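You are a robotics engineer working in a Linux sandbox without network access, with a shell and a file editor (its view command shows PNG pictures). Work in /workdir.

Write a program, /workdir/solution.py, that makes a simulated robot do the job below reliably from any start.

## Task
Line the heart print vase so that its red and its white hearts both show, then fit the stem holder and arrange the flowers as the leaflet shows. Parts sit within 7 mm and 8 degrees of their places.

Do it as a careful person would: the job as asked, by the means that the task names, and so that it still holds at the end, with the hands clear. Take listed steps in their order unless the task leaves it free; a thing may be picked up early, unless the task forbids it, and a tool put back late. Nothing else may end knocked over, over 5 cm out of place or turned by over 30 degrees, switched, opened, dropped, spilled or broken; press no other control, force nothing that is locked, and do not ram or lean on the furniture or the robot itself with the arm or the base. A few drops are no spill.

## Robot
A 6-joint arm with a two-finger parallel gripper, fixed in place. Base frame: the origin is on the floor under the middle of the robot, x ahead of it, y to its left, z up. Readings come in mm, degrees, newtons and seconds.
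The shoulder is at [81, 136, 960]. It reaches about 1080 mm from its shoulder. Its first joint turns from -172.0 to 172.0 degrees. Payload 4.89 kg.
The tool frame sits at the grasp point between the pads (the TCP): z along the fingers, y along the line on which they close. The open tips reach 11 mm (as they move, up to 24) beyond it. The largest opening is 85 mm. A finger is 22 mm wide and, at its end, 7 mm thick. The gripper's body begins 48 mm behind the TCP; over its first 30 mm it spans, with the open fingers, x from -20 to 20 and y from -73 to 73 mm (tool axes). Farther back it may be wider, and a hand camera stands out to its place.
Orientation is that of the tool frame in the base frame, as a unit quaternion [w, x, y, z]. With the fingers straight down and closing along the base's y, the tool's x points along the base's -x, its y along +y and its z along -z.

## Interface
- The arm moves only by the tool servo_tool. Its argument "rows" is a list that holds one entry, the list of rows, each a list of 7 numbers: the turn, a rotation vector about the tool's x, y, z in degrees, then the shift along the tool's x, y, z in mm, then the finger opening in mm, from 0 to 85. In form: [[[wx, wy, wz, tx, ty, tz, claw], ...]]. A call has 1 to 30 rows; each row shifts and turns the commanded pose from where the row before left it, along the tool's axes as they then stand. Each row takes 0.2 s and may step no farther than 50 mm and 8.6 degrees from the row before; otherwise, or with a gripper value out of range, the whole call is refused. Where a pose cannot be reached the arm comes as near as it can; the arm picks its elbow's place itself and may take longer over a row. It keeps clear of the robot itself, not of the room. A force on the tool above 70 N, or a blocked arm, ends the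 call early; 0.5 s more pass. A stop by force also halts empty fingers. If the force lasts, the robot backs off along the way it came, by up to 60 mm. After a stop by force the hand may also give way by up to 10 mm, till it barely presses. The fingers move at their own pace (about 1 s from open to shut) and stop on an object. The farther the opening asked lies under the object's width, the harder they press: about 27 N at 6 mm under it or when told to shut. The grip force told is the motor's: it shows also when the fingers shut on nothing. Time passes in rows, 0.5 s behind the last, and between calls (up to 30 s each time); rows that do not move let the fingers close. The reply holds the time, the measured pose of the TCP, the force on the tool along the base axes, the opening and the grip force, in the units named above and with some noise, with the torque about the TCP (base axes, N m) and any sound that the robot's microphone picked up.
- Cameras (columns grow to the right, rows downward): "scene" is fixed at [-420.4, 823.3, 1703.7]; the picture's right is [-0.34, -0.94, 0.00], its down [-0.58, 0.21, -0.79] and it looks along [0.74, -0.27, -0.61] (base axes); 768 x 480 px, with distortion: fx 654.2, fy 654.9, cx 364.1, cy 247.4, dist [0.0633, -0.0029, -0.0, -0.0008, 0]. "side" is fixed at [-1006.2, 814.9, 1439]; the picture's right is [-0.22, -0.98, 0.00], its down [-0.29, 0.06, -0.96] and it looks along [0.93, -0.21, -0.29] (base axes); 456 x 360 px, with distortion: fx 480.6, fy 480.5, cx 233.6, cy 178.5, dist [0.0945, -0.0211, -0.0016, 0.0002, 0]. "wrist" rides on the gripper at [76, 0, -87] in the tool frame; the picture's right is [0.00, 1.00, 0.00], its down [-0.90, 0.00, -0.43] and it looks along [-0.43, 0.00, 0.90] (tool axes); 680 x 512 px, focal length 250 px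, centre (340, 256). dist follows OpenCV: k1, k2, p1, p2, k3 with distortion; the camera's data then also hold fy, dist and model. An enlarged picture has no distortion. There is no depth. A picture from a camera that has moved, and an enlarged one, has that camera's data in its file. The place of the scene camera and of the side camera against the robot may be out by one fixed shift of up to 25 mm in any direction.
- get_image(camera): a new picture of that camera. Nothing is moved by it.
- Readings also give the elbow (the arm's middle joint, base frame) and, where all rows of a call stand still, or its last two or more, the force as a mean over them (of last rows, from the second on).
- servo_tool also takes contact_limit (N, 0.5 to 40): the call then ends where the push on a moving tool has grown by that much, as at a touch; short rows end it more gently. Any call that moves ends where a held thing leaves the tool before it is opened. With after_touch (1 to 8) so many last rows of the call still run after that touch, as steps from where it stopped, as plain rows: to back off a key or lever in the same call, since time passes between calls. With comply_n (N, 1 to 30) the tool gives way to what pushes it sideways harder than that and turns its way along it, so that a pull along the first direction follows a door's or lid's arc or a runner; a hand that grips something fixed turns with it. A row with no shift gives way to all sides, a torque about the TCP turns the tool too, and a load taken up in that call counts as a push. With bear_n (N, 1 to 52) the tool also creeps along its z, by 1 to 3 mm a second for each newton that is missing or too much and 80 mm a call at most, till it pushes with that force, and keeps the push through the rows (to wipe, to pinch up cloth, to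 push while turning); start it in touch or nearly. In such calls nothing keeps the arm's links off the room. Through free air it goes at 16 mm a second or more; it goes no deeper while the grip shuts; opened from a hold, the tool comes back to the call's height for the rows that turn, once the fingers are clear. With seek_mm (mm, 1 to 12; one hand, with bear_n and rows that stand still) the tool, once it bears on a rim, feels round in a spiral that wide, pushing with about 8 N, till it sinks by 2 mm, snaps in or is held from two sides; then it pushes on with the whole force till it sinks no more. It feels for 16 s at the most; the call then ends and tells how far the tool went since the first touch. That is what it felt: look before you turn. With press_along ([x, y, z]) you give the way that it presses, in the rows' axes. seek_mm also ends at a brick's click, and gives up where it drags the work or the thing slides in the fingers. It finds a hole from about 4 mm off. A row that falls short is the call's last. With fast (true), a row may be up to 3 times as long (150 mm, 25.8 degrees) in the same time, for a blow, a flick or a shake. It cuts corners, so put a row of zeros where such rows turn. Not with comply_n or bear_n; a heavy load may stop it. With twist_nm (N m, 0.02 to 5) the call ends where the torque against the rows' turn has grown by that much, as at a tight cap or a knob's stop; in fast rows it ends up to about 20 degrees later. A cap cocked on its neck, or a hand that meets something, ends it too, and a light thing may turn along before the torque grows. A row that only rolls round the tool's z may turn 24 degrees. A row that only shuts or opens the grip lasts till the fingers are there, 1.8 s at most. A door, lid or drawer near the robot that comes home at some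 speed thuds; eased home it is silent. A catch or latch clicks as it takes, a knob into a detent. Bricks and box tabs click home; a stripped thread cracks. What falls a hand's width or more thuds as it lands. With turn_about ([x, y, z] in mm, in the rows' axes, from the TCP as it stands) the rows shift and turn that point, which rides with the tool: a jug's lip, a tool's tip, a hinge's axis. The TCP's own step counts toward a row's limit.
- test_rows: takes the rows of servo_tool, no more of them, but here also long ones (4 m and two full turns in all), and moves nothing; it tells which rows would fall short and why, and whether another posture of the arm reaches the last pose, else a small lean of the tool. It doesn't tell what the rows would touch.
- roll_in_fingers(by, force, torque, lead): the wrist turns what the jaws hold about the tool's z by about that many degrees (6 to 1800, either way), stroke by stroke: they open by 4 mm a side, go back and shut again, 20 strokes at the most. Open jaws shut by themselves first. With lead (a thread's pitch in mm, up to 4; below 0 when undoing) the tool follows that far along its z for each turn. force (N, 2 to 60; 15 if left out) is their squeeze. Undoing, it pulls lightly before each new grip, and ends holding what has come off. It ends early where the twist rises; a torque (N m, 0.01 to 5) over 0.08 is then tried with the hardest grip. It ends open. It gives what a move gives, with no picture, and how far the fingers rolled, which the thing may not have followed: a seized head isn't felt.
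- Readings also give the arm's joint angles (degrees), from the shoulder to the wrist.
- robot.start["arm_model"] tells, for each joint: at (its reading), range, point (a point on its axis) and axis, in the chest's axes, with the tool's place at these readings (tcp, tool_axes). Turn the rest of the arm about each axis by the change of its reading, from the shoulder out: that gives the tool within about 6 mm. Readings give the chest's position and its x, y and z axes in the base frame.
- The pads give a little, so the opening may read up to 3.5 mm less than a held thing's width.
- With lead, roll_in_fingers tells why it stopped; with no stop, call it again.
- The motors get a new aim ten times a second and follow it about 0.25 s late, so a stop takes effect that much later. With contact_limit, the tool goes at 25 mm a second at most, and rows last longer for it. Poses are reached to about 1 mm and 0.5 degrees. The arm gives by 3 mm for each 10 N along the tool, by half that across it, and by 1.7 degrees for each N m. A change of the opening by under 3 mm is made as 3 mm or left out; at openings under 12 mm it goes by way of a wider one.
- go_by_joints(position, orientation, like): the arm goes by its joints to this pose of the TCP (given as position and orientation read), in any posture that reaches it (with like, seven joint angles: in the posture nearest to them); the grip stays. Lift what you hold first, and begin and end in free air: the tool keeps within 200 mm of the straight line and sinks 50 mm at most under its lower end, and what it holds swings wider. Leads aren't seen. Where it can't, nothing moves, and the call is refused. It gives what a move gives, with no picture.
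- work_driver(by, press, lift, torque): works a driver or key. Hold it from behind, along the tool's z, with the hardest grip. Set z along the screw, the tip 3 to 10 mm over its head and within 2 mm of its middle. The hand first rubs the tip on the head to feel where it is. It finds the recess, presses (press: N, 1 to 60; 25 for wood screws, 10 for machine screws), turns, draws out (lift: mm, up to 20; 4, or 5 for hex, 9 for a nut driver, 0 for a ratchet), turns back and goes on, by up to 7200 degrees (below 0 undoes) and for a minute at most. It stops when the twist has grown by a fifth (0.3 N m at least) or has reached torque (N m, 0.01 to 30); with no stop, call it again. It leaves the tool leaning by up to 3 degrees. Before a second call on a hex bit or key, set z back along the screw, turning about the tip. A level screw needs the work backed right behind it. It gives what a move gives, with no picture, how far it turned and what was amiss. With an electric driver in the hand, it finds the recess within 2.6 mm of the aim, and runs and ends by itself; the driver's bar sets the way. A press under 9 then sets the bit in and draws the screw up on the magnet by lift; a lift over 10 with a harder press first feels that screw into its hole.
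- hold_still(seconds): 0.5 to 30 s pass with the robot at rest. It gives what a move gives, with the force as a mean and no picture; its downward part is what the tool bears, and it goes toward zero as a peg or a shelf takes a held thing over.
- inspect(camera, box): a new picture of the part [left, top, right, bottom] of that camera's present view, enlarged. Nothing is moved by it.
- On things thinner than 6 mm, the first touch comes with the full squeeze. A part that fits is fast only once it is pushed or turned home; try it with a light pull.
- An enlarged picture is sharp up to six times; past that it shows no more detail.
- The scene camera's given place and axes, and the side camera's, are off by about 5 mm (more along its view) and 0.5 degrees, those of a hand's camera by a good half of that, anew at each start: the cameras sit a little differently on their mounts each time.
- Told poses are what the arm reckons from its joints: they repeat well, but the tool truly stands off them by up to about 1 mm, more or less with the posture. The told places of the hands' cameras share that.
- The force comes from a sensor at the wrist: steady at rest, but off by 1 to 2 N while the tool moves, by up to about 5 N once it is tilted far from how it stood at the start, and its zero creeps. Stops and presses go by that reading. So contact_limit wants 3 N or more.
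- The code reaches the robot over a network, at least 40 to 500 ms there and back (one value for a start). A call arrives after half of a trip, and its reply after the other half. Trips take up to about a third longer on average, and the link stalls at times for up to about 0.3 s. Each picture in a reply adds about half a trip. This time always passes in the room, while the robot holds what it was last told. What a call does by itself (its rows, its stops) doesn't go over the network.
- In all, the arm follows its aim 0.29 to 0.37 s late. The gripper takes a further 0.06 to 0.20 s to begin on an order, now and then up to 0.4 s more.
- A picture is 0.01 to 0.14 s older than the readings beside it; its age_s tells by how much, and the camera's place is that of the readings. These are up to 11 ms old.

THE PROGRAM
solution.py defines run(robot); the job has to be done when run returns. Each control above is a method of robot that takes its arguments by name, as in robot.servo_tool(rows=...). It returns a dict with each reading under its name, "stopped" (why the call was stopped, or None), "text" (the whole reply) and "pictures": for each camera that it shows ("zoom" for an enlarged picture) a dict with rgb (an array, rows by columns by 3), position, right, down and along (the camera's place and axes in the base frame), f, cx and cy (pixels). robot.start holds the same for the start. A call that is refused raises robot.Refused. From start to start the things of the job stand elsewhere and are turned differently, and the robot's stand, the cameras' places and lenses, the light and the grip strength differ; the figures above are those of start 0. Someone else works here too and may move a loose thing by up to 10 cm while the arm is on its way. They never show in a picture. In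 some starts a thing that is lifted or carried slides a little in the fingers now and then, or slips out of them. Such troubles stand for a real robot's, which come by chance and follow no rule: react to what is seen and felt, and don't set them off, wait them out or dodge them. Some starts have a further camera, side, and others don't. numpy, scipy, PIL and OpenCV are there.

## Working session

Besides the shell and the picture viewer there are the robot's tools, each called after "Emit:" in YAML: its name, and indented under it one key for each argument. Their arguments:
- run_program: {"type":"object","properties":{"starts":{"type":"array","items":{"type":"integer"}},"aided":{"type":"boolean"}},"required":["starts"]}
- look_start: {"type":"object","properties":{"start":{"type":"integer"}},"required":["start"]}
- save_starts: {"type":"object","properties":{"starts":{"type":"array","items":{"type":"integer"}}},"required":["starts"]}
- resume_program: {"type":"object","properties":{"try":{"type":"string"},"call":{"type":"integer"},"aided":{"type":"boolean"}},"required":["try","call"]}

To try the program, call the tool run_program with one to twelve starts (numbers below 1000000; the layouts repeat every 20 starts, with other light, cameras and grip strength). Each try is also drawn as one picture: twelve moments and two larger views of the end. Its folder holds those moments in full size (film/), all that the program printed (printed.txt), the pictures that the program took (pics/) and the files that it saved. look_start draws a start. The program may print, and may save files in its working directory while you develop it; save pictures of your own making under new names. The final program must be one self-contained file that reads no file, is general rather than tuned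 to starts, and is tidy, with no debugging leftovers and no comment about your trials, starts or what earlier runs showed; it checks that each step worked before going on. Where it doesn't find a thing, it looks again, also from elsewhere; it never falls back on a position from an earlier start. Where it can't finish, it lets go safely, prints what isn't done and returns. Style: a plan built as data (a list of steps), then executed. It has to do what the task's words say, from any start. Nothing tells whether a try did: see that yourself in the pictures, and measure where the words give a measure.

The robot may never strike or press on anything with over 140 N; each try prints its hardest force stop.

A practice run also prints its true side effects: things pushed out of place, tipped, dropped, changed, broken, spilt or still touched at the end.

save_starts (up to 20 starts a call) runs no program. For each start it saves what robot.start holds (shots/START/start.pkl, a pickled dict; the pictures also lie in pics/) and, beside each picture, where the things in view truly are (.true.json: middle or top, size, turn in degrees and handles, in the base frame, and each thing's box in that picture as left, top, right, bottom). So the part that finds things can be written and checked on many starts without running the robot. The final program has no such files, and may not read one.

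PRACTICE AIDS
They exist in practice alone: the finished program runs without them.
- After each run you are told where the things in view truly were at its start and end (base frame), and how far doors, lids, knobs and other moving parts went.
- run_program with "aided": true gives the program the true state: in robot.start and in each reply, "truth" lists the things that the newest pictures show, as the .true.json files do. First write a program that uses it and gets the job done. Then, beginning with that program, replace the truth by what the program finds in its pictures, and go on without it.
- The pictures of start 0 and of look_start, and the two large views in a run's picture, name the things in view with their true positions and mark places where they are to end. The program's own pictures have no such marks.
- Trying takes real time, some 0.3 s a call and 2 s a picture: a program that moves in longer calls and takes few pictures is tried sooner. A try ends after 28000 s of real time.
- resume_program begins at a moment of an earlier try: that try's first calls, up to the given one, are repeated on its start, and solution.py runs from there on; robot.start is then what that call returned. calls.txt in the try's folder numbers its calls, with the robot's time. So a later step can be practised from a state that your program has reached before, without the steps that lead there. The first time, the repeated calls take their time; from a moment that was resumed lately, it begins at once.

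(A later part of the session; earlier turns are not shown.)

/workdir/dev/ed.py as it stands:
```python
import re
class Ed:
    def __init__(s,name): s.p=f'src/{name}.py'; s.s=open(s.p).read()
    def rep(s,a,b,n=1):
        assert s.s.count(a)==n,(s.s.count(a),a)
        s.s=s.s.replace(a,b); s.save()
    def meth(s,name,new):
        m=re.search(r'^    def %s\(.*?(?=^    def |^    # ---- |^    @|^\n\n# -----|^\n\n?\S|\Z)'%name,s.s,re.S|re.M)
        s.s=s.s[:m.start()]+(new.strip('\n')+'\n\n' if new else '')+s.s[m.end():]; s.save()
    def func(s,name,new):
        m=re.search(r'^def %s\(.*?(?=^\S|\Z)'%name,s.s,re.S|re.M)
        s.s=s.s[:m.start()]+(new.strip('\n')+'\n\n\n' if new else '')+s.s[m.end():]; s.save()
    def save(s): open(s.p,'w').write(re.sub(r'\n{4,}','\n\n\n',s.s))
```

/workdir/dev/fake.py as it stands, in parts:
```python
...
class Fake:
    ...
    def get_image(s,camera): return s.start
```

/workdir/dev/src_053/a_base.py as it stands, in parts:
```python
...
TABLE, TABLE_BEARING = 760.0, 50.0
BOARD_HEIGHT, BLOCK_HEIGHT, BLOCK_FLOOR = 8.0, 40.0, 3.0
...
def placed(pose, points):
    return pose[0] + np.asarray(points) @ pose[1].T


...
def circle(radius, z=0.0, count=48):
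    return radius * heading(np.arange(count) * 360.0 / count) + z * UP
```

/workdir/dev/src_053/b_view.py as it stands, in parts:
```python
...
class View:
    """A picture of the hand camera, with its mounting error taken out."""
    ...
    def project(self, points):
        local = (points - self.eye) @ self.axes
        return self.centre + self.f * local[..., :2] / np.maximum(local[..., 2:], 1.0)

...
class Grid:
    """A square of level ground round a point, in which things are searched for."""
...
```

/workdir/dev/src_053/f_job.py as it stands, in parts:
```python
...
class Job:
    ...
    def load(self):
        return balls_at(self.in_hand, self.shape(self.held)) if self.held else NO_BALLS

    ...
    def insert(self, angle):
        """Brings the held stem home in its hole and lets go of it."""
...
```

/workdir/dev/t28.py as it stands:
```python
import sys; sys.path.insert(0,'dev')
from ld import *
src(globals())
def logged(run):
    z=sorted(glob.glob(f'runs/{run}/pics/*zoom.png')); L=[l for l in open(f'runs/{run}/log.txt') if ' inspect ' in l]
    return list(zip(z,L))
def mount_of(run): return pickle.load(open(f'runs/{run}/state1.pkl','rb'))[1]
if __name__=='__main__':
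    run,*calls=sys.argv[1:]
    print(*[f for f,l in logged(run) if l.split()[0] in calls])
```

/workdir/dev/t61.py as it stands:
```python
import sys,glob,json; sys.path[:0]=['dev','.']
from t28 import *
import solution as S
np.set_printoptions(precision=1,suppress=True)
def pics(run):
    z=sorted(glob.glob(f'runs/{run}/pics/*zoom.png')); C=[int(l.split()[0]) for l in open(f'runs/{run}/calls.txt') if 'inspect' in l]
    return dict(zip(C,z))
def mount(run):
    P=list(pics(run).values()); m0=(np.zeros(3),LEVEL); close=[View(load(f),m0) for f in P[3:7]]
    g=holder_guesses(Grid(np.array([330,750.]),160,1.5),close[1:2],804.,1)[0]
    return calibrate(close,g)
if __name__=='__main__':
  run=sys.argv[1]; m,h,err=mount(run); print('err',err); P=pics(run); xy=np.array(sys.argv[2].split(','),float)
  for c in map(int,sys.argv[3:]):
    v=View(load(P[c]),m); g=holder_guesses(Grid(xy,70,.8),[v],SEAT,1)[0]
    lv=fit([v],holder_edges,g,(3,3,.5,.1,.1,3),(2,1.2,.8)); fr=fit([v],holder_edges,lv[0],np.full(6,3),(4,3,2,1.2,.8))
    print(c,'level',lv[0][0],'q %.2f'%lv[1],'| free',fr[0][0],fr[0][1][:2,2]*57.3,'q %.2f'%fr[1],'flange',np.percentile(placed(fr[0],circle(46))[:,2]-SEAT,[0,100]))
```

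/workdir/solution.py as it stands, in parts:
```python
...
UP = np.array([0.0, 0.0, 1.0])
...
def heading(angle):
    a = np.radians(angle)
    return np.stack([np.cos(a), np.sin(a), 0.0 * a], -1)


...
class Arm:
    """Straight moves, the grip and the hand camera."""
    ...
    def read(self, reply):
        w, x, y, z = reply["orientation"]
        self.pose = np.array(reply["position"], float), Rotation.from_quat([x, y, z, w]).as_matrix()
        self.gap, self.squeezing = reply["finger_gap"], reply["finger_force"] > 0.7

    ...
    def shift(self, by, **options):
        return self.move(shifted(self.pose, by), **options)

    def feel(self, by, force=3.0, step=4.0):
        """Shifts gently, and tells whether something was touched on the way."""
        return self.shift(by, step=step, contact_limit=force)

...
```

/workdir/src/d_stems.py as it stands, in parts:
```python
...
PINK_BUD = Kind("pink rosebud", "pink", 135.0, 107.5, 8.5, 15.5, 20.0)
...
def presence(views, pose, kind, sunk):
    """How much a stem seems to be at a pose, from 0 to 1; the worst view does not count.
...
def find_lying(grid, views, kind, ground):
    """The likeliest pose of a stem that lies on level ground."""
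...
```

```bash
cd /workdir && cp /tmp/keep.py solution.py && cat >> solution.py <<'E'

def run(robot):
    arm=Arm(robot); arm.opening=14.0
    def show(tag):
        r=robot.hold_still(seconds=0.6); t=robot.get_image(camera='wrist')['truth']; arm.read(r)
        print(tag,r['position'],r['force'],[(x['name'][-6:],x['centre'],x['tilt'],x['yaw']) for x in t if 'centre' in x and any(n in x['name'] for n in('holder','vase'))])
    def seek(w):
        r=robot.servo_tool(rows=[[[0,0,0,0,0,0,14.0]]*3],bear_n=12,seek_mm=w,press_along=[float(x) for x in -arm.pose[1][2]]); arm.read(r)
        print(r['clock'],r['stopped'],r['text'].splitlines()[-1][:250])
    seek(2); show('seek on ledge')
    seek(2); show('seek at home')
    for a in (0,120,240):
        arm.shift(9*UP,step=5); arm.shift(1.6*heading(a)); arm.feel(-12*UP,8,2); show(f'set down {a}')
        seek(2); show('  seek')
E
```

```text
(no output)
```

Emit:
resume_program:
  try: "053_start130"
  call: 58
  aided: true

```text
start 130: the program ran to its end; ended at 217 s after 31 calls; force stops 0; side effects: stem holder is still touched; picture: runs/056_start130/film.png
truly, at the start (base frame, mm): heart print vase middle [481.0, 692.0, 833.0], turned 22.0 degrees; pink card liner middle [394.0, 807.0, 831.0], turned -49.0 degrees; stem holder middle [314.0, 737.0, 796.0], turned -49.0 degrees; heart pick middle [678.0, 538.0, 864.0], turned -31.0 degrees; red rose middle [612.0, 577.0, 847.0], turned -31.0 degrees; white rosebud middle [549.0, 470.0, 831.0], turned -31.0 degrees; red rose middle [740.0, 500.0, 847.0], turned -31.0 degrees; pink rosebud middle [612.0, 433.0, 831.0], turned -31.0 degrees; red rose middle [580.0, 525.0, 848.0], turned -31.0 degrees; white rosebud middle [676.0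, 394.0, 831.0], turned -31.0 degrees; red rose middle [708.0, 446.0, 848.0], turned -31.0 degrees; pink rosebud middle [643.0, 484.0, 831.0], turned -31.0 degrees
truly, at the end (base frame, mm): heart print vase middle [484.0, 692.0, 833.0], turned 15.0 degrees; stem holder middle [485.0, 693.0, 903.0], turned -30.0 degrees; heart pick middle [678.0, 538.0, 864.0], turned -31.0 degrees; red rose middle [612.0, 577.0, 847.0], turned -31.0 degrees; white rosebud middle [549.0, 470.0, 831.0], turned -31.0 degrees; red rose middle [740.0, 500.0, 847.0], turned -31.0 degrees; pink rosebud middle [612.0, 433.0, 831.0], turned -31.0 degrees; red rose middle [580.0, 525.0, 848.0], turned -31.0 degrees; white rosebud middle [676.0, 394.0, 831.0], turned -31.0 degrees; red rose middle [708.0, 446.0, 848.0], turned -31.0 degrees; pink rosebud middle [643.0, 484.0, 831.0], turned -31.0 degrees; liner board middle [313.0, 818.0, 764.0], turned -49.0 degrees; leaflet middle [751.0, 706.0, 893.0], turned -44.0 degrees; white card liner middle [313.0, 900.0, 831.0], turned -49.0 degrees; stem block middle [644.0, 485.0, 780.0], turned -31.0 degrees; red card liner middle [231.0, 830.0, 831.0], turned -49.0 degrees
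121.6 None chest axes: [[1.0, 0.0, 0.0002], [0.0, 1.0, 0.0001], [-0.0002, -0.0001, 1.0]]
seek on ledge [479.6, 682.5, 942.2] [-2.1, 1.6, 7.7] [('t vase', [482.0, 691.0, 833.0], 0, 18.0), ('holder', [483.0, 692.0, 906.0], 0, -34.0)]
140.7 None chest axes: [[1.0, 0.0, 0.0002], [0.0, 1.0, 0.0001], [-0.0002, -0.0001, 1.0]]
seek at home [480.8, 682.6, 941.8] [-2.8, 1.0, 8.1] [('t vase', [483.0, 691.0, 833.0], 0, 15.0), ('holder', [484.0, 692.0, 906.0], 0, -32.0)]
set down 0 [482.9, 682.2, 944.9] [-1.0, 0.4, 2.6] [('t vase', [483.0, 691.0, 833.0], 0, 15.0), ('holder', [486.0, 691.0, 909.0], 1, -31.0)]
166.9 None chest axes: [[1.0, 0.0, 0.0001], [0.0, 1.0, 0.0002], [-0.0001, -0.0002, 1.0]]
  seek [479.8, 681.9, 940.2] [2.7, -1.6, 9.5] [('t vase', [484.0, 691.0, 833.0], 0, 12.0), ('holder', [484.0, 690.0, 904.0], 1, -33.0)]
set down 120 [478.1, 684.5, 944.7] [0.8, -0.6, 2.4] [('t vase', [485.0, 691.0, 833.0], 0, 12.0), ('holder', [482.0, 693.0, 909.0], 1, -33.0)]
189.2 stopped in row 3: it sank and bears again, or is held from two sides; the commanded pose is now the measured one stopped in row 3: it sank and bears again, or is held from two sides; the commanded pose is now the measured one
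  seek [480.8, 684.8, 939.1] [0.2, 0.1, 1.5] [('t vase', [484.0, 693.0, 833.0], 0, 14.0), ('holder', [484.0, 694.0, 903.0], 0, -31.0)]
set down 240 [480.6, 683.6, 939.3] [-1.1, -1.5, 5.1] [('t vase', [483.0, 692.0, 833.0], 0, 14.0), ('holder', [484.0, 692.0, 903.0], 0, -31.0)]
215.2 None chest axes: [[1.0, 0.0, 0.0002], [0.0, 1.0, 0.0002], [-0.0002, -0.0002, 1.0]]
  seek [481.8, 683.7, 938.9] [-4.0, 0.5, 9.1] [('t vase', [484.0, 692.0, 833.0], 0, 15.0), ('holder', [485.0, 693.0, 903.0], 0, -30.0)]
```

```bash
cd /workdir && cp /tmp/keep.py solution.py && python3 - <<'E'
import glob,re,numpy as np
np.set_printoptions(precision=1,suppress=True)
A=[];N=[]
for d in sorted(glob.glob('/workdir/runs/05[02]_*')+glob.glob('/workdir/runs/04[0289]_*')):
    T=open(d+'/log.txt').read().splitlines(); out=[]; tag=0
    for i,l in enumerate(T):
        if re.search(r'feel<nest<(press_home|fit_holder)',l):
            tcp=np.array(re.search(r'\[([^\]]*)\]',l).group(1).split(),float)
            n=next(x for x in T[i:] if '> see_held_part' in x); at=np.array(re.search(r'at \[([^\]]*)\]',n).group(1).split(),float)
            if at[2]<919: out.append((tcp,at))
    if not out: continue
    N.append(len(out))
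    if len(out)>1 and out[-1][1][2]<913:
        h=out[-1]; print(d[14:],' '.join('(%.1f %.1f|%.1f)'%(*(t-h[0])[:2],(t-h[0])[2]) for t,a in out[:-1]),'home z %.1f'%h[1][2])
        A+=[(np.linalg.norm((t-h[0])[:2]),(t-h[0])[2]) for t,a in out[:-1]]
print(np.bincount(N))
E
```

```text
042_start86 (0.9 0.1|4.2) home z 910.4
042_start91 (0.0 0.7|3.2) home z 911.4
049_start106 (0.9 -0.2|4.0) (0.1 -0.8|5.1) (0.9 -0.4|3.9) home z 911.3
050_start113 (0.9 -3.0|3.4) (1.2 -2.2|3.7) (0.3 -2.9|4.0) (1.1 -1.7|3.9) (1.8 -2.3|3.7) (1.4 -3.6|2.4) (0.1 -2.0|2.8) (-1.3 -1.2|4.0) (-1.5 -2.9|4.1) (0.0 -3.1|2.7) home z 912.7
052_start101 (0.2 -0.6|2.3) home z 911.7
052_start110 (0.9 -1.5|4.3) (0.3 -1.4|4.5) (-0.3 -2.7|3.3) (0.9 -0.7|4.3) (0.0 -2.1|2.9) (0.9 -1.5|3.9) (-0.2 -1.1|2.8) (1.2 -0.3|4.0) (1.5 -1.3|4.1) (0.1 -0.2|3.0) (-0.9 -1.8|2.5) (0.6 -0.1|3.7) (0.9 -0.6|3.9) (-0.6 -0.8|3.5) (0.1 0.8|3.8) (1.4 -0.2|4.1) (0.6 -1.5|4.0) (0.6 0.2|2.9) (2.1 -0.9|3.9) home z 911.6
[ 0 35  3  0  1  0  0  0  0  0  0  1  0  0  0  0  0  0  0  0  1]
```

```bash
cd /workdir && python3 - <<'E'
import sys; sys.path.insert(0,'dev')
from ed import Ed
f=Ed('f_job')
f.rep('''            if offset[2] < -0.55 * sink:
                return
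''','''            if offset[2] < -sink * (0.72 - count / 200):    # half way down it may still catch
                return
''')
E
cat > dev/t62.py <<'E'
import sys; sys.path[:0]=['dev','.']
from t61 import *
from PIL import Image
run='053_start128'; m,h,err=mount(run); P=pics(run); C=[c for c in P if c>=199]; print(C)
ims=[]
for cs,grid in (([199,201,203,205],Grid(np.array([600,545.]),330,2.)),([207,209,211],Grid(830*heading(50.),450,2.)),([213,215,217],Grid(830*heading(38.),450,2.)),(C[18:22],Grid(np.array([557,655.]),330,2.)),(C[22:25],Grid(830*heading(50.),450,2.))):
    if len(cs)<3: continue
    views=[View(load(P[c]),m) for c in cs]
    for z in(TABLE,TABLE+BLOCK_HEIGHT):
        p=find_lying(grid,views,PINK_BUD,z); s=presence(views,p,PINK_BUD,0); print(cs,z,p[0],p[1][:,2],'%.2f'%s)
        if s>.5:
            for v in views:
                im=v.rgb.astype(np.uint8).copy()
                for px in v.project(placed(p,np.arange(0,135,15)[:,None]*UP)): cv2.circle(im,tuple(int(x) for x in px),2,(255,255,0),-1)
                ims.append(cv2.resize(im,(340*3//2,256*3//2)))
if ims:
    while len(ims)%2: ims.append(0*ims[0])
    Image.fromarray(np.vstack([np.hstack(ims[i:i+2]) for i in range(0,min(len(ims),4),2)])).save('/tmp/a.png')
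E
python3 dev/t62.py
```

```text
[199, 201, 203, 205, 207, 209, 211, 213, 215, 217, 222, 224, 226, 228, 230, 232, 234, 236, 238, 240, 242, 244, 246, 248, 250]
[199, 201, 203, 205] 760.0 [642. 837. 762.] [-0.5 -0.9  0.1] 0.13
[199, 201, 203, 205] 800.0 [794. 407. 802.] [-1.   0.3  0.1] 0.14
[207, 209, 211] 760.0 [655.5 899.8 762. ] [0.5 0.8 0.1] 0.16
[207, 209, 211] 800.0 [661.5 883.8 802. ] [-0.5 -0.9  0.1] 0.30
[213, 215, 217] 760.0 [586. 835. 762.] [0.  1.  0.1] 0.14
[213, 215, 217] 800.0 [668. 831. 802.] [-0.6 -0.8  0.1] 0.19
[238, 240, 242, 244] 760.0 [877. 489. 762.] [-1.  -0.1  0.1] 0.16
[238, 240, 242, 244] 800.0 [823. 485. 802.] [-1.  -0.2  0.1] 0.19
[246, 248, 250] 760.0 [659.5 869.8 762. ] [0.5 0.9 0.1] 0.44
[246, 248, 250] 800.0 [635.5 835.8 802. ] [0.5 0.9 0.1] 0.60
```

```bash
cd /workdir && ls && wc -l src/* solution.py && grep -n "def find_lost" -A62 src/f_job*
```

```text
build.sh
dev
pics
resume.sh
runs
shots
solution.py
src
start0
v
   110 src/a_base.py
   187 src/b_view.py
   132 src/c_parts.py
   239 src/d_stems.py
   272 src/e_arm.py
   875 src/f_job.py
  1819 solution.py
  3634 total
264:    def find_lost(self, stem, hole):
265-        """Searches for a stem that has left the fingers: in its new or old hole, or lying flat."""
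266-        middle = np.append(stem.pose[0][:2], TABLE + 60)
267-        stem.pose = hole.rest_pose(self.holder.pose[1][:, 0])   # the arm keeps clear of this place
268-        for state, pose, sunk in (("planted", stem.pose, hole.depth),
269-                                  ("waiting", self.in_block(stem), BLOCK_HEIGHT - BLOCK_FLOOR)):
270-            if self.stands(stem.kind, pose, sunk):
271-                stem.state, stem.pose = state, pose
272-                return
273-        grid = Grid(middle, 330, 2.0)
274-        views = [self.view(middle, 230, side, tilt, 380)
275-                 for side, tilt in ((-35, 15), (0, 0), (35, 15), (0, 35))]
276-        for attempt in range(3):
277-            if attempt:
278-                grid, views = self.overview(attempt - 1)
279-            poses = [find_lying(grid, views, stem.kind, z) for z in (TABLE, TABLE + BLOCK_HEIGHT)]
280-            scores = [presence(views, pose, stem.kind, 0) for pose in poses]
281-            if max(scores) > 0.58:
282-                stem.state, stem.pose = "lying", poses[np.argmax(scores)]
283-                return
284-        raise Trouble(f"the {stem.kind.name} that fell was not found")
285-
286-    def in_block(self, stem):
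287-        return placed(self.block, BLOCK_HOLES[stem.source]), self.block[1]
288-
289-    def place_stems(self, block, kinds):
290-        self.block = block
291-        if not self.stems:
292-            self.stems = [Stem(kind, None, hole) for hole, kind in kinds.items()]
293-        for stem in self.those("waiting"):
294-            stem.pose = self.in_block(stem)
295-
296-    def survey(self):
297-        """Finds the kit, and the camera's mounting error from four views of the holder."""
298-        for attempt in range(4):
299-            grid, views = self.overview(attempt)
300-            for part in (self.vase, self.liner, self.holder):
301-                self.spot(part, grid, views, part.heights[:1])
302-            if any(part.pose is None for part in (self.vase, self.liner, self.holder)):
303-                continue
304-            self.stems = []
305-            self.place_stems(*find_block(grid, views)[:2])
306-            self.spare_liners = [pose for pose in self.liners(grid, views)
307-                                 if not self.is_pink(views, pose)]
308-            close = [self.view(self.holder.pose[0], 70, *place)
309-                     for place in ((-50, 15, 290), (0, 5, 260), (45, 20, 300), (-15, 38, 270))]
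310-            mount, pose, error = calibrate(close, self.holder.pose)
311-            if error < 0.3:
312-                self.arm.mount, self.holder.pose = mount, pose
313-                self.name_holes()
314-                return
315-        raise Trouble("the kit was not found")
316-
317-    def name_holes(self):
318-        """Lets the holder's y axis point along the board, away from the robot."""
319-        position, axes = self.holder.pose
320-        away = bearing(self.liner.pose[0] - position)
321-        steps = np.round(wrap(away - bearing(axes[:, 1])) / 45)
322-        self.holder.pose = position, axes @ turn(45 * steps * UP)
323-
324-    # ---- liner and holder
325-
326-    def pick(self, part, below, opening, squeeze, width):
```

```bash
cd /workdir && grep -n "def nest" -A50 src/f_job* ; cat dev/ed.py; cat build.sh
```

```text
399:    def nest(self, pose, drop, sink, play, force):
400-        """Lowers a round foot, `drop` below the held part's origin, by `sink` into an opening.
401-
402-        At `pose` the foot is level with the opening, and in its middle as far as can be
403-        seen. It is set down at one spot after another, the likeliest first, till it sinks.
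404-        """
405-        def hits(offset):
406-            return np.exp(-(np.linalg.norm((spots - offset)[..., :2], axis=-1) / play) ** 4)
407-
408-        spots = Grid(np.zeros(2), 6, 0.3).points.reshape(-1, 3)
409-        chance, spot = (4 + (spots ** 2).sum(1)) ** -3, np.zeros(3)
410-        for count in range(30):
411-            before, foot = self.in_hand, placed(self.in_hand, -drop * UP)
412-            self.arm.settle(self.tool_for(shifted(pose, spot + 5 * UP)), foot)
413-            self.arm.feel(-(sink + 7) * UP, force * (1 + count / 20), 2)
414-            self.see_held_part()
415-            slid = np.linalg.norm(placed(self.in_hand, -drop * UP) - foot) > play + 0.7
416-            if not slid and self.held is self.holder:
417-                self.in_hand = before   # its firm grip is steadier than the pictures
418-            offset = placed(self.held_pose(), -drop * UP) - placed(pose, -drop * UP)
419-            if offset[2] < -sink * (0.72 - count / 200):    # half way down it may still catch
420-                return
421-            self.arm.shift((5 - offset[2]) * UP)
422-            if not slid:
423-                chance *= 1 - 0.8 * hits(offset)
424-                spot = spots[np.argmax(hits(spots[:, None]) @ chance)]
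425-        self.arm.shift(45 * UP, step=10)
426-        raise Trouble(f"the {self.held.name} does not go in")
427-
428-    def is_lined(self):
429-        """Looks whether the liner stands in the vase, and measures it if so."""
430-        self.find(self.vase)
431-        seat = np.append(self.vase.pose[0][:2], TABLE + VASE_FLOOR + LINER_HEIGHT), LEVEL
432-        view = self.arm.look(around(seat[0] - 40 * UP, 90))
433-        pose, quality = fit([view.only("pink")], liner_outline, seat, (2, 2, 0.5, 0.3, 0.3, 0.01))
434-        if quality > 0.53:
435-            self.liner.pose = pose
436-        return quality > 0.53
437-
438-    def is_seated(self):
439-        """Looks whether the holder sits flush on the vase."""
440-        self.find(self.holder)
441-        return is_flush(self.holder.pose)
442-
443-    def line_vase(self):
444-        if not self.held:
445-            if self.is_lined():
446-                return
447-            self.find(self.liner)
448-            self.pick(self.liner, 14, 85, 69, 71)
449-            self.arm.shift(50 * UP, step=10)
import re
class Ed:
    def __init__(s,name): s.p=f'src/{name}.py'; s.s=open(s.p).read()
    def rep(s,a,b,n=1):
        assert s.s.count(a)==n,(s.s.count(a),a)
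        s.s=s.s.replace(a,b); s.save()
    def meth(s,name,new):
        m=re.search(r'^    def %s\(.*?(?=^    def |^    # ---- |^    @|^\n\n# -----|^\n\n?\S|\Z)'%name,s.s,re.S|re.M)
        s.s=s.s[:m.start()]+(new.strip('\n')+'\n\n' if new else '')+s.s[m.end():]; s.save()
    def func(s,name,new):
        m=re.search(r'^def %s\(.*?(?=^\S|\Z)'%name,s.s,re.S|re.M)
        s.s=s.s[:m.start()]+(new.strip('\n')+'\n\n\n' if new else '')+s.s[m.end():]; s.save()
    def save(s): open(s.p,'w').write(re.sub(r'\n{4,}','\n\n\n',s.s))
#!/bin/bash
# build.sh [dev]: joins the sources into solution.py
cd /workdir
python3 - "$@" <<'P'
import glob,sys
s='\n\n\n'.join(open(f).read().strip('\n') for f in sorted(glob.glob('src/*.py')))+'\n'
for extra in sys.argv[1:]: s+=open(f'dev/{extra}.py').read()
compile(s,'solution.py','exec'); open('solution.py','w').write(s); print(len(s.splitlines()),'lines')
P
```

```bash
cd /workdir && sed -n 1,263p src/f_job.py
```

```text
# ---------------------------------------------------------------- the job

@dataclass(eq=False)
class Part:
    """The vase, the liner or the holder: how to find it, and where it was last seen."""
    name: str
    edges: object
    guesses: object
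    shape: np.ndarray
    heights: list       # that its origin has on whatever it may stand on, the likeliest first
    pose: tuple = None


@dataclass(eq=False)
class Stem:
    kind: Kind
    pose: tuple
    source: int         # the number of its hole in the block
    state: str = "waiting"  # or "taken", "lost", "lying", "planted"
    neck: float = 0.0   # the neck's shift that the camera shows at a fresh grip
    misses: int = 0


@dataclass
class Hole:
    mouth: np.ndarray
    axis: np.ndarray
    depth: float

    @classmethod
    def of(cls, holder, angle):
        """The hole at an angle from the heart's long axis; None for the middle one."""
        if angle is None:
            return cls(placed(holder, KNOB_HEIGHT * UP), holder[1][:, 2], MIDDLE_DEPTH)
        lean = np.radians(HOLE_LEAN)
        return cls(placed(holder, HOLE_RING * heading(angle)),
                   holder[1] @ (np.sin(lean) * heading(angle) + np.cos(lean) * UP), HOLE_DEPTH)

    def stem_pose(self, across, height=None):
        """A stem's pose with its tip so far above the mouth, or else fully home."""
        height = -self.depth if height is None else height
        return self.mouth + height * self.axis, frame(self.axis, across)

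    def rest_pose(self, across):
        """The pose of a stem that is home and leans outwards as far as the hole lets it."""
        axis = unit(self.axis + 0.11 * self.axis * [1, 1, 0])
        return self.mouth - self.depth * axis, frame(axis, across)


def grasp_pose(stem, kind, azimuth, lean):
    axes = leaning(azimuth, lean, stem[1][:, 2])
    return placed(stem, (kind.length - kind.hold) * UP) - 12 * axes[:, 2], axes


def is_on_vase(holder):
    return abs(holder[0][2] - SEAT) < 12


def is_flush(holder):
    """Whether the flange is as high all round as when it lies on the vase's rim."""
    return np.abs(placed(holder, circle(FLANGE_RADIUS))[:, 2] - SEAT).max() < 3


def around(centre, radius):
    return centre + radius * np.vstack([LEVEL, -LEVEL])


def sweep(poses, by, count=4):
    """All positions and axes that the poses pass while they shift by a vector."""
    shares = np.linspace(0, 1, count)[:, None]
    return (np.concatenate([position + shares * by for position, _ in poses]),
            np.repeat([axes for _, axes in poses], count, 0))


class Job:
    def __init__(self, robot):
        self.arm = Arm(robot)
        # A picture that shows nothing of what is sought can make the sums on it fail, too.
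        self.faults = Trouble, robot.Refused, ValueError, LookupError, cv2.error
        grounds = TABLE + BOARD_HEIGHT, TABLE
        seats = SEAT, SEAT + SHOULDER_THICK
        self.vase = Part("vase", vase_edges, vase_guesses, tube_balls(VASE_RADIUS, VASE_HEIGHT),
                         [TABLE + VASE_HEIGHT])
        self.liner = Part("pink liner", liner_edges, partial(rim_guesses, radius=LINER_RADIUS),
                          tube_balls(LINER_RADIUS, LINER_HEIGHT),
                          [z + LINER_HEIGHT for z in grounds])
        self.holder = Part("stem holder", holder_edges, holder_guesses, holder_balls(),
                           [*(z + HOLDER_DEPTH for z in grounds), *seats])
        self.spare_liners, self.stems, self.block = [], [], None
        self.held, self.in_hand = None, None
        self.sure = False   # whether the held stem's pose in the hand has just been confirmed

    def those(self, state):
        return [stem for stem in self.stems if stem.state == state]

    # ---- moving about

    def obstacles(self, without=None):
        things = [t for t in (self.vase, self.liner, self.holder, *self.stems)
                  if t.pose is not None and t not in (without, self.held)]
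        return np.vstack([NO_BALLS, *(balls_at(t.pose, self.shape(t)) for t in things),
                          *(balls_at(pose, self.liner.shape) for pose in self.spare_liners)])

    @staticmethod
    def shape(thing):
        return stem_balls(thing.kind) if isinstance(thing, Stem) else thing.shape

    def held_pose(self):
        return compose(self.arm.pose, self.in_hand)

    def tool_for(self, pose):
        """The tool's pose that gives the held thing this pose."""
        return compose(pose, invert(self.in_hand))

    def hold(self, thing, pose):
        """Notes that the fingers hold a thing, and where it is."""
        self.held, self.in_hand = thing, compose(invert(self.arm.pose), pose)

    def load(self):
        return balls_at(self.in_hand, self.shape(self.held)) if self.held else NO_BALLS

    def travel(self, goal, opening=None):
        """Goes to a pose by a clear way; empty fingers take the given opening."""
        opening = None if self.held else opening
        if opening is not None and abs(opening - self.arm.opening) > 1:
            if room(*sweep([self.arm.pose], 0, 1), opening, self.obstacles())[0] > 5:
                self.arm.opening = opening
        self.arm.move(*self.arm.route(goal, self.obstacles(), self.load()))
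        if opening is not None and abs(opening - self.arm.gap) > 2:
            self.arm.grip(opening)

    def view(self, target, radius, side=0.0, tilt=20.0, distance=270.0):
        """Goes where the camera has a target in sight, as near to the wish as can be, and looks."""
        back, aside = (70, 0.6) if self.held else (0, 0)
        for more, less, farther in itertools.product((0, 10, 20, 30), (1, 0.5, 0), (0, 60)):
            pose = self.arm.viewpoint(target, bearing(target) + side * less, tilt + more,
                                      distance + back + farther, aside)
            if (self.arm.spare_reach(*pose) > 12
                    and room(*sweep([pose], 0, 1), 85, self.obstacles(), self.load())[0] > 20):
                self.travel(pose, 85)
                return self.arm.look(around(target, radius))
        raise NoWay("there is no place to look from")

    def overview(self, attempt=0):
        """Wide pictures from high above the table; each attempt looks from other places."""
        aside, out = ((0, 660), (-12, 620), (12, 580))[attempt % 3]
        views, middle = [], TABLE_BEARING + aside
        for azimuth in middle + np.array([-18, 0, 18]):
            self.travel((out * heading(azimuth) + (TABLE + 400) * UP, leaning(azimuth, 15)), 85)
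            views.append(self.arm.look(around(800 * heading(azimuth) + (TABLE + 60) * UP, 290)))
        return Grid(830 * heading(middle), 450, 2.0), views

    # ---- finding things

    def is_pink(self, views, pose):
        points = placed(pose, np.vstack([circle(18, z, 8) for z in (-20, -50, -80)]))
        shares = [likeness(v.sample(v.project(points)), "pink")[v.inside(v.project(points))]
                  for v in views]
        return np.append(np.concatenate(shares), 0).mean() > 0.5

    def looks_right(self, part, views, pose):
        if part is self.vase:
            return max(heart_print(v, pose[0][None])[0] for v in views) > 0.07
        return part is not self.liner or self.is_pink(views, pose)

    def spot(self, part, grid, views, heights):
        """Takes the likeliest place of a part in wide pictures as its own, if there is one."""
        guesses = [next((guess for guess in part.guesses(grid, views, z, count=8)
                         if self.looks_right(part, views, guess)), None) for z in heights]
        guesses = [guess for guess in guesses if guess is not None]
        if len(guesses) > 1:
            slack = (3, 3, 0.5, 0.1, 0.1, 3)
            guesses.sort(key=lambda guess: -fit(views, part.edges, guess, slack)[1])
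        if guesses:
            self.place(part, self.like_before(part, guesses[0]))

    def liners(self, grid, views):
        """The liners that stand on the board."""
        return [pose for pose in self.liner.guesses(grid, views, self.liner.heights[0], count=8)
                if fit(views, liner_edges, pose, (4, 4, 4, 0.1, 0.1, 0.1))[1] > 0.55]

    def like_before(self, part, pose):
        """The holder's holes repeat every 45 degrees; this keeps each hole's name."""
        if part is self.holder and part.pose is not None:
            steps = np.round(turn_of(part.pose[1] @ pose[1].T)[2] / 45)
            return pose[0], pose[1] @ turn(45 * steps * UP)
        return pose

    def place(self, part, pose):
        """Notes where a part is; a holder on the vase shows where all of the arrangement is."""
        if part is self.holder and is_on_vase(pose):
            for stem in self.those("planted"):
                stem.pose = compose(pose, compose(invert(part.pose), stem.pose))
            gone = (pose[0] - self.vase.pose[0]) * [1, 1, 0]
            if np.linalg.norm(gone) > 4:
                for thing in (self.vase, self.liner):
                    thing.pose = shifted(thing.pose, gone)
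        part.pose = pose

    def refit(self, part, view, heights=None):
        """Measures a part in a close picture, and tells whether it was there."""
        slack = (3, 3, 0.5, 0.1, 0.1, 3 if part is self.holder else 0.01)
        grid, views, fits = Grid(part.pose[0], 80 if part is self.vase else 45, 0.8), [view], []
        for z in heights or part.heights[:1]:
            start = np.append(part.pose[0][:2], z), part.pose[1]
            for guess in [start] + part.guesses(grid, views, z, count=1):
                guess = self.like_before(part, guess)
                pose, quality = fit(views, part.edges, guess, slack, (2, 1.2, 0.8))
                fits.append((pose, quality - 0.05 * (z != part.heights[0])))
        pose, quality = max(fits, key=lambda found: found[1])
        if part is self.holder:
            if quality < 0.75:      # it may not be level
                tilted = [fit(views, part.edges, start, np.full(6, 3), (4, 3, 2, 1.2, 0.8))
                          for start in (part.pose, pose)]
                cocked, better = max(tilted, key=lambda found: found[1])
                if better > quality + 0.15:
                    pose, quality = cocked, better
            quality += 0.05 * (dark_holes(view, pose) - 7)
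        if quality < 0.45 or not self.looks_right(part, views, pose):
            return False
        part.heights.sort(key=lambda height: abs(height - pose[0][2]))
        self.place(part, pose)
        return True

    def find(self, part):
        """Measures a part from close by, and searches for it if it isn't where it was."""
        below, radius = (0, 70) if part is self.holder else (30, 110)
        known = [(thing, thing.pose) for thing in (self.vase, self.liner, self.holder, *self.stems)]
        for attempt in range(4):
            if attempt:
                self.spot(part, *self.overview(attempt - 1), part.heights)
            with contextlib.suppress(NoWay):
                if self.refit(part, self.view(part.pose[0] - below * UP, radius), part.heights):
                    return
            for thing, pose in known:       # a false lead is forgotten
                thing.pose = pose
        raise Trouble(f"the {part.name} was not found")

    def find_stems(self):
        """Measures the block of stems from two sides, and searches for it if need be."""
        known = {stem.source: stem.kind for stem in self.those("waiting")}
        yaws = bearing(self.block[1][:, 0]) + np.array(sorted(range(-45, 46), key=abs))
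        guess = self.block
        for attempt in range(4):
            if attempt:
                guess = find_block(*self.overview(attempt - 1), known, yaws)[0]
            middle = guess[0] + 110 * UP
            views = [self.view(middle, 190, side, 30, 330) for side in (-12, 33)]
            pose, kinds, scores = find_block(Grid(middle, 240, 1.5), views, known, yaws)
            if min(scores.values()) > 0.1 and np.mean(list(scores.values())) > 0.35:
                self.place_stems(pose, kinds)
                return
        raise Trouble("the stems were not found in their block")

    def stands(self, kind, pose, sunk):
        """Looks from four sides whether a stem stands at a pose, so deep in a hole."""
        middle = placed(pose, (sunk + kind.length) / 2 * UP)
        views = [self.view(middle, 110, side, tilt, 280)
                 for side, tilt in ((-35, 30), (0, 20), (35, 30), (0, 45))]
        if kind is HEART:
            return np.median([fit_heart(view, pose, (0, -4, 4))[1] for view in views]) > 0.7
        return presence(views, pose, kind, sunk) > 0.4
```

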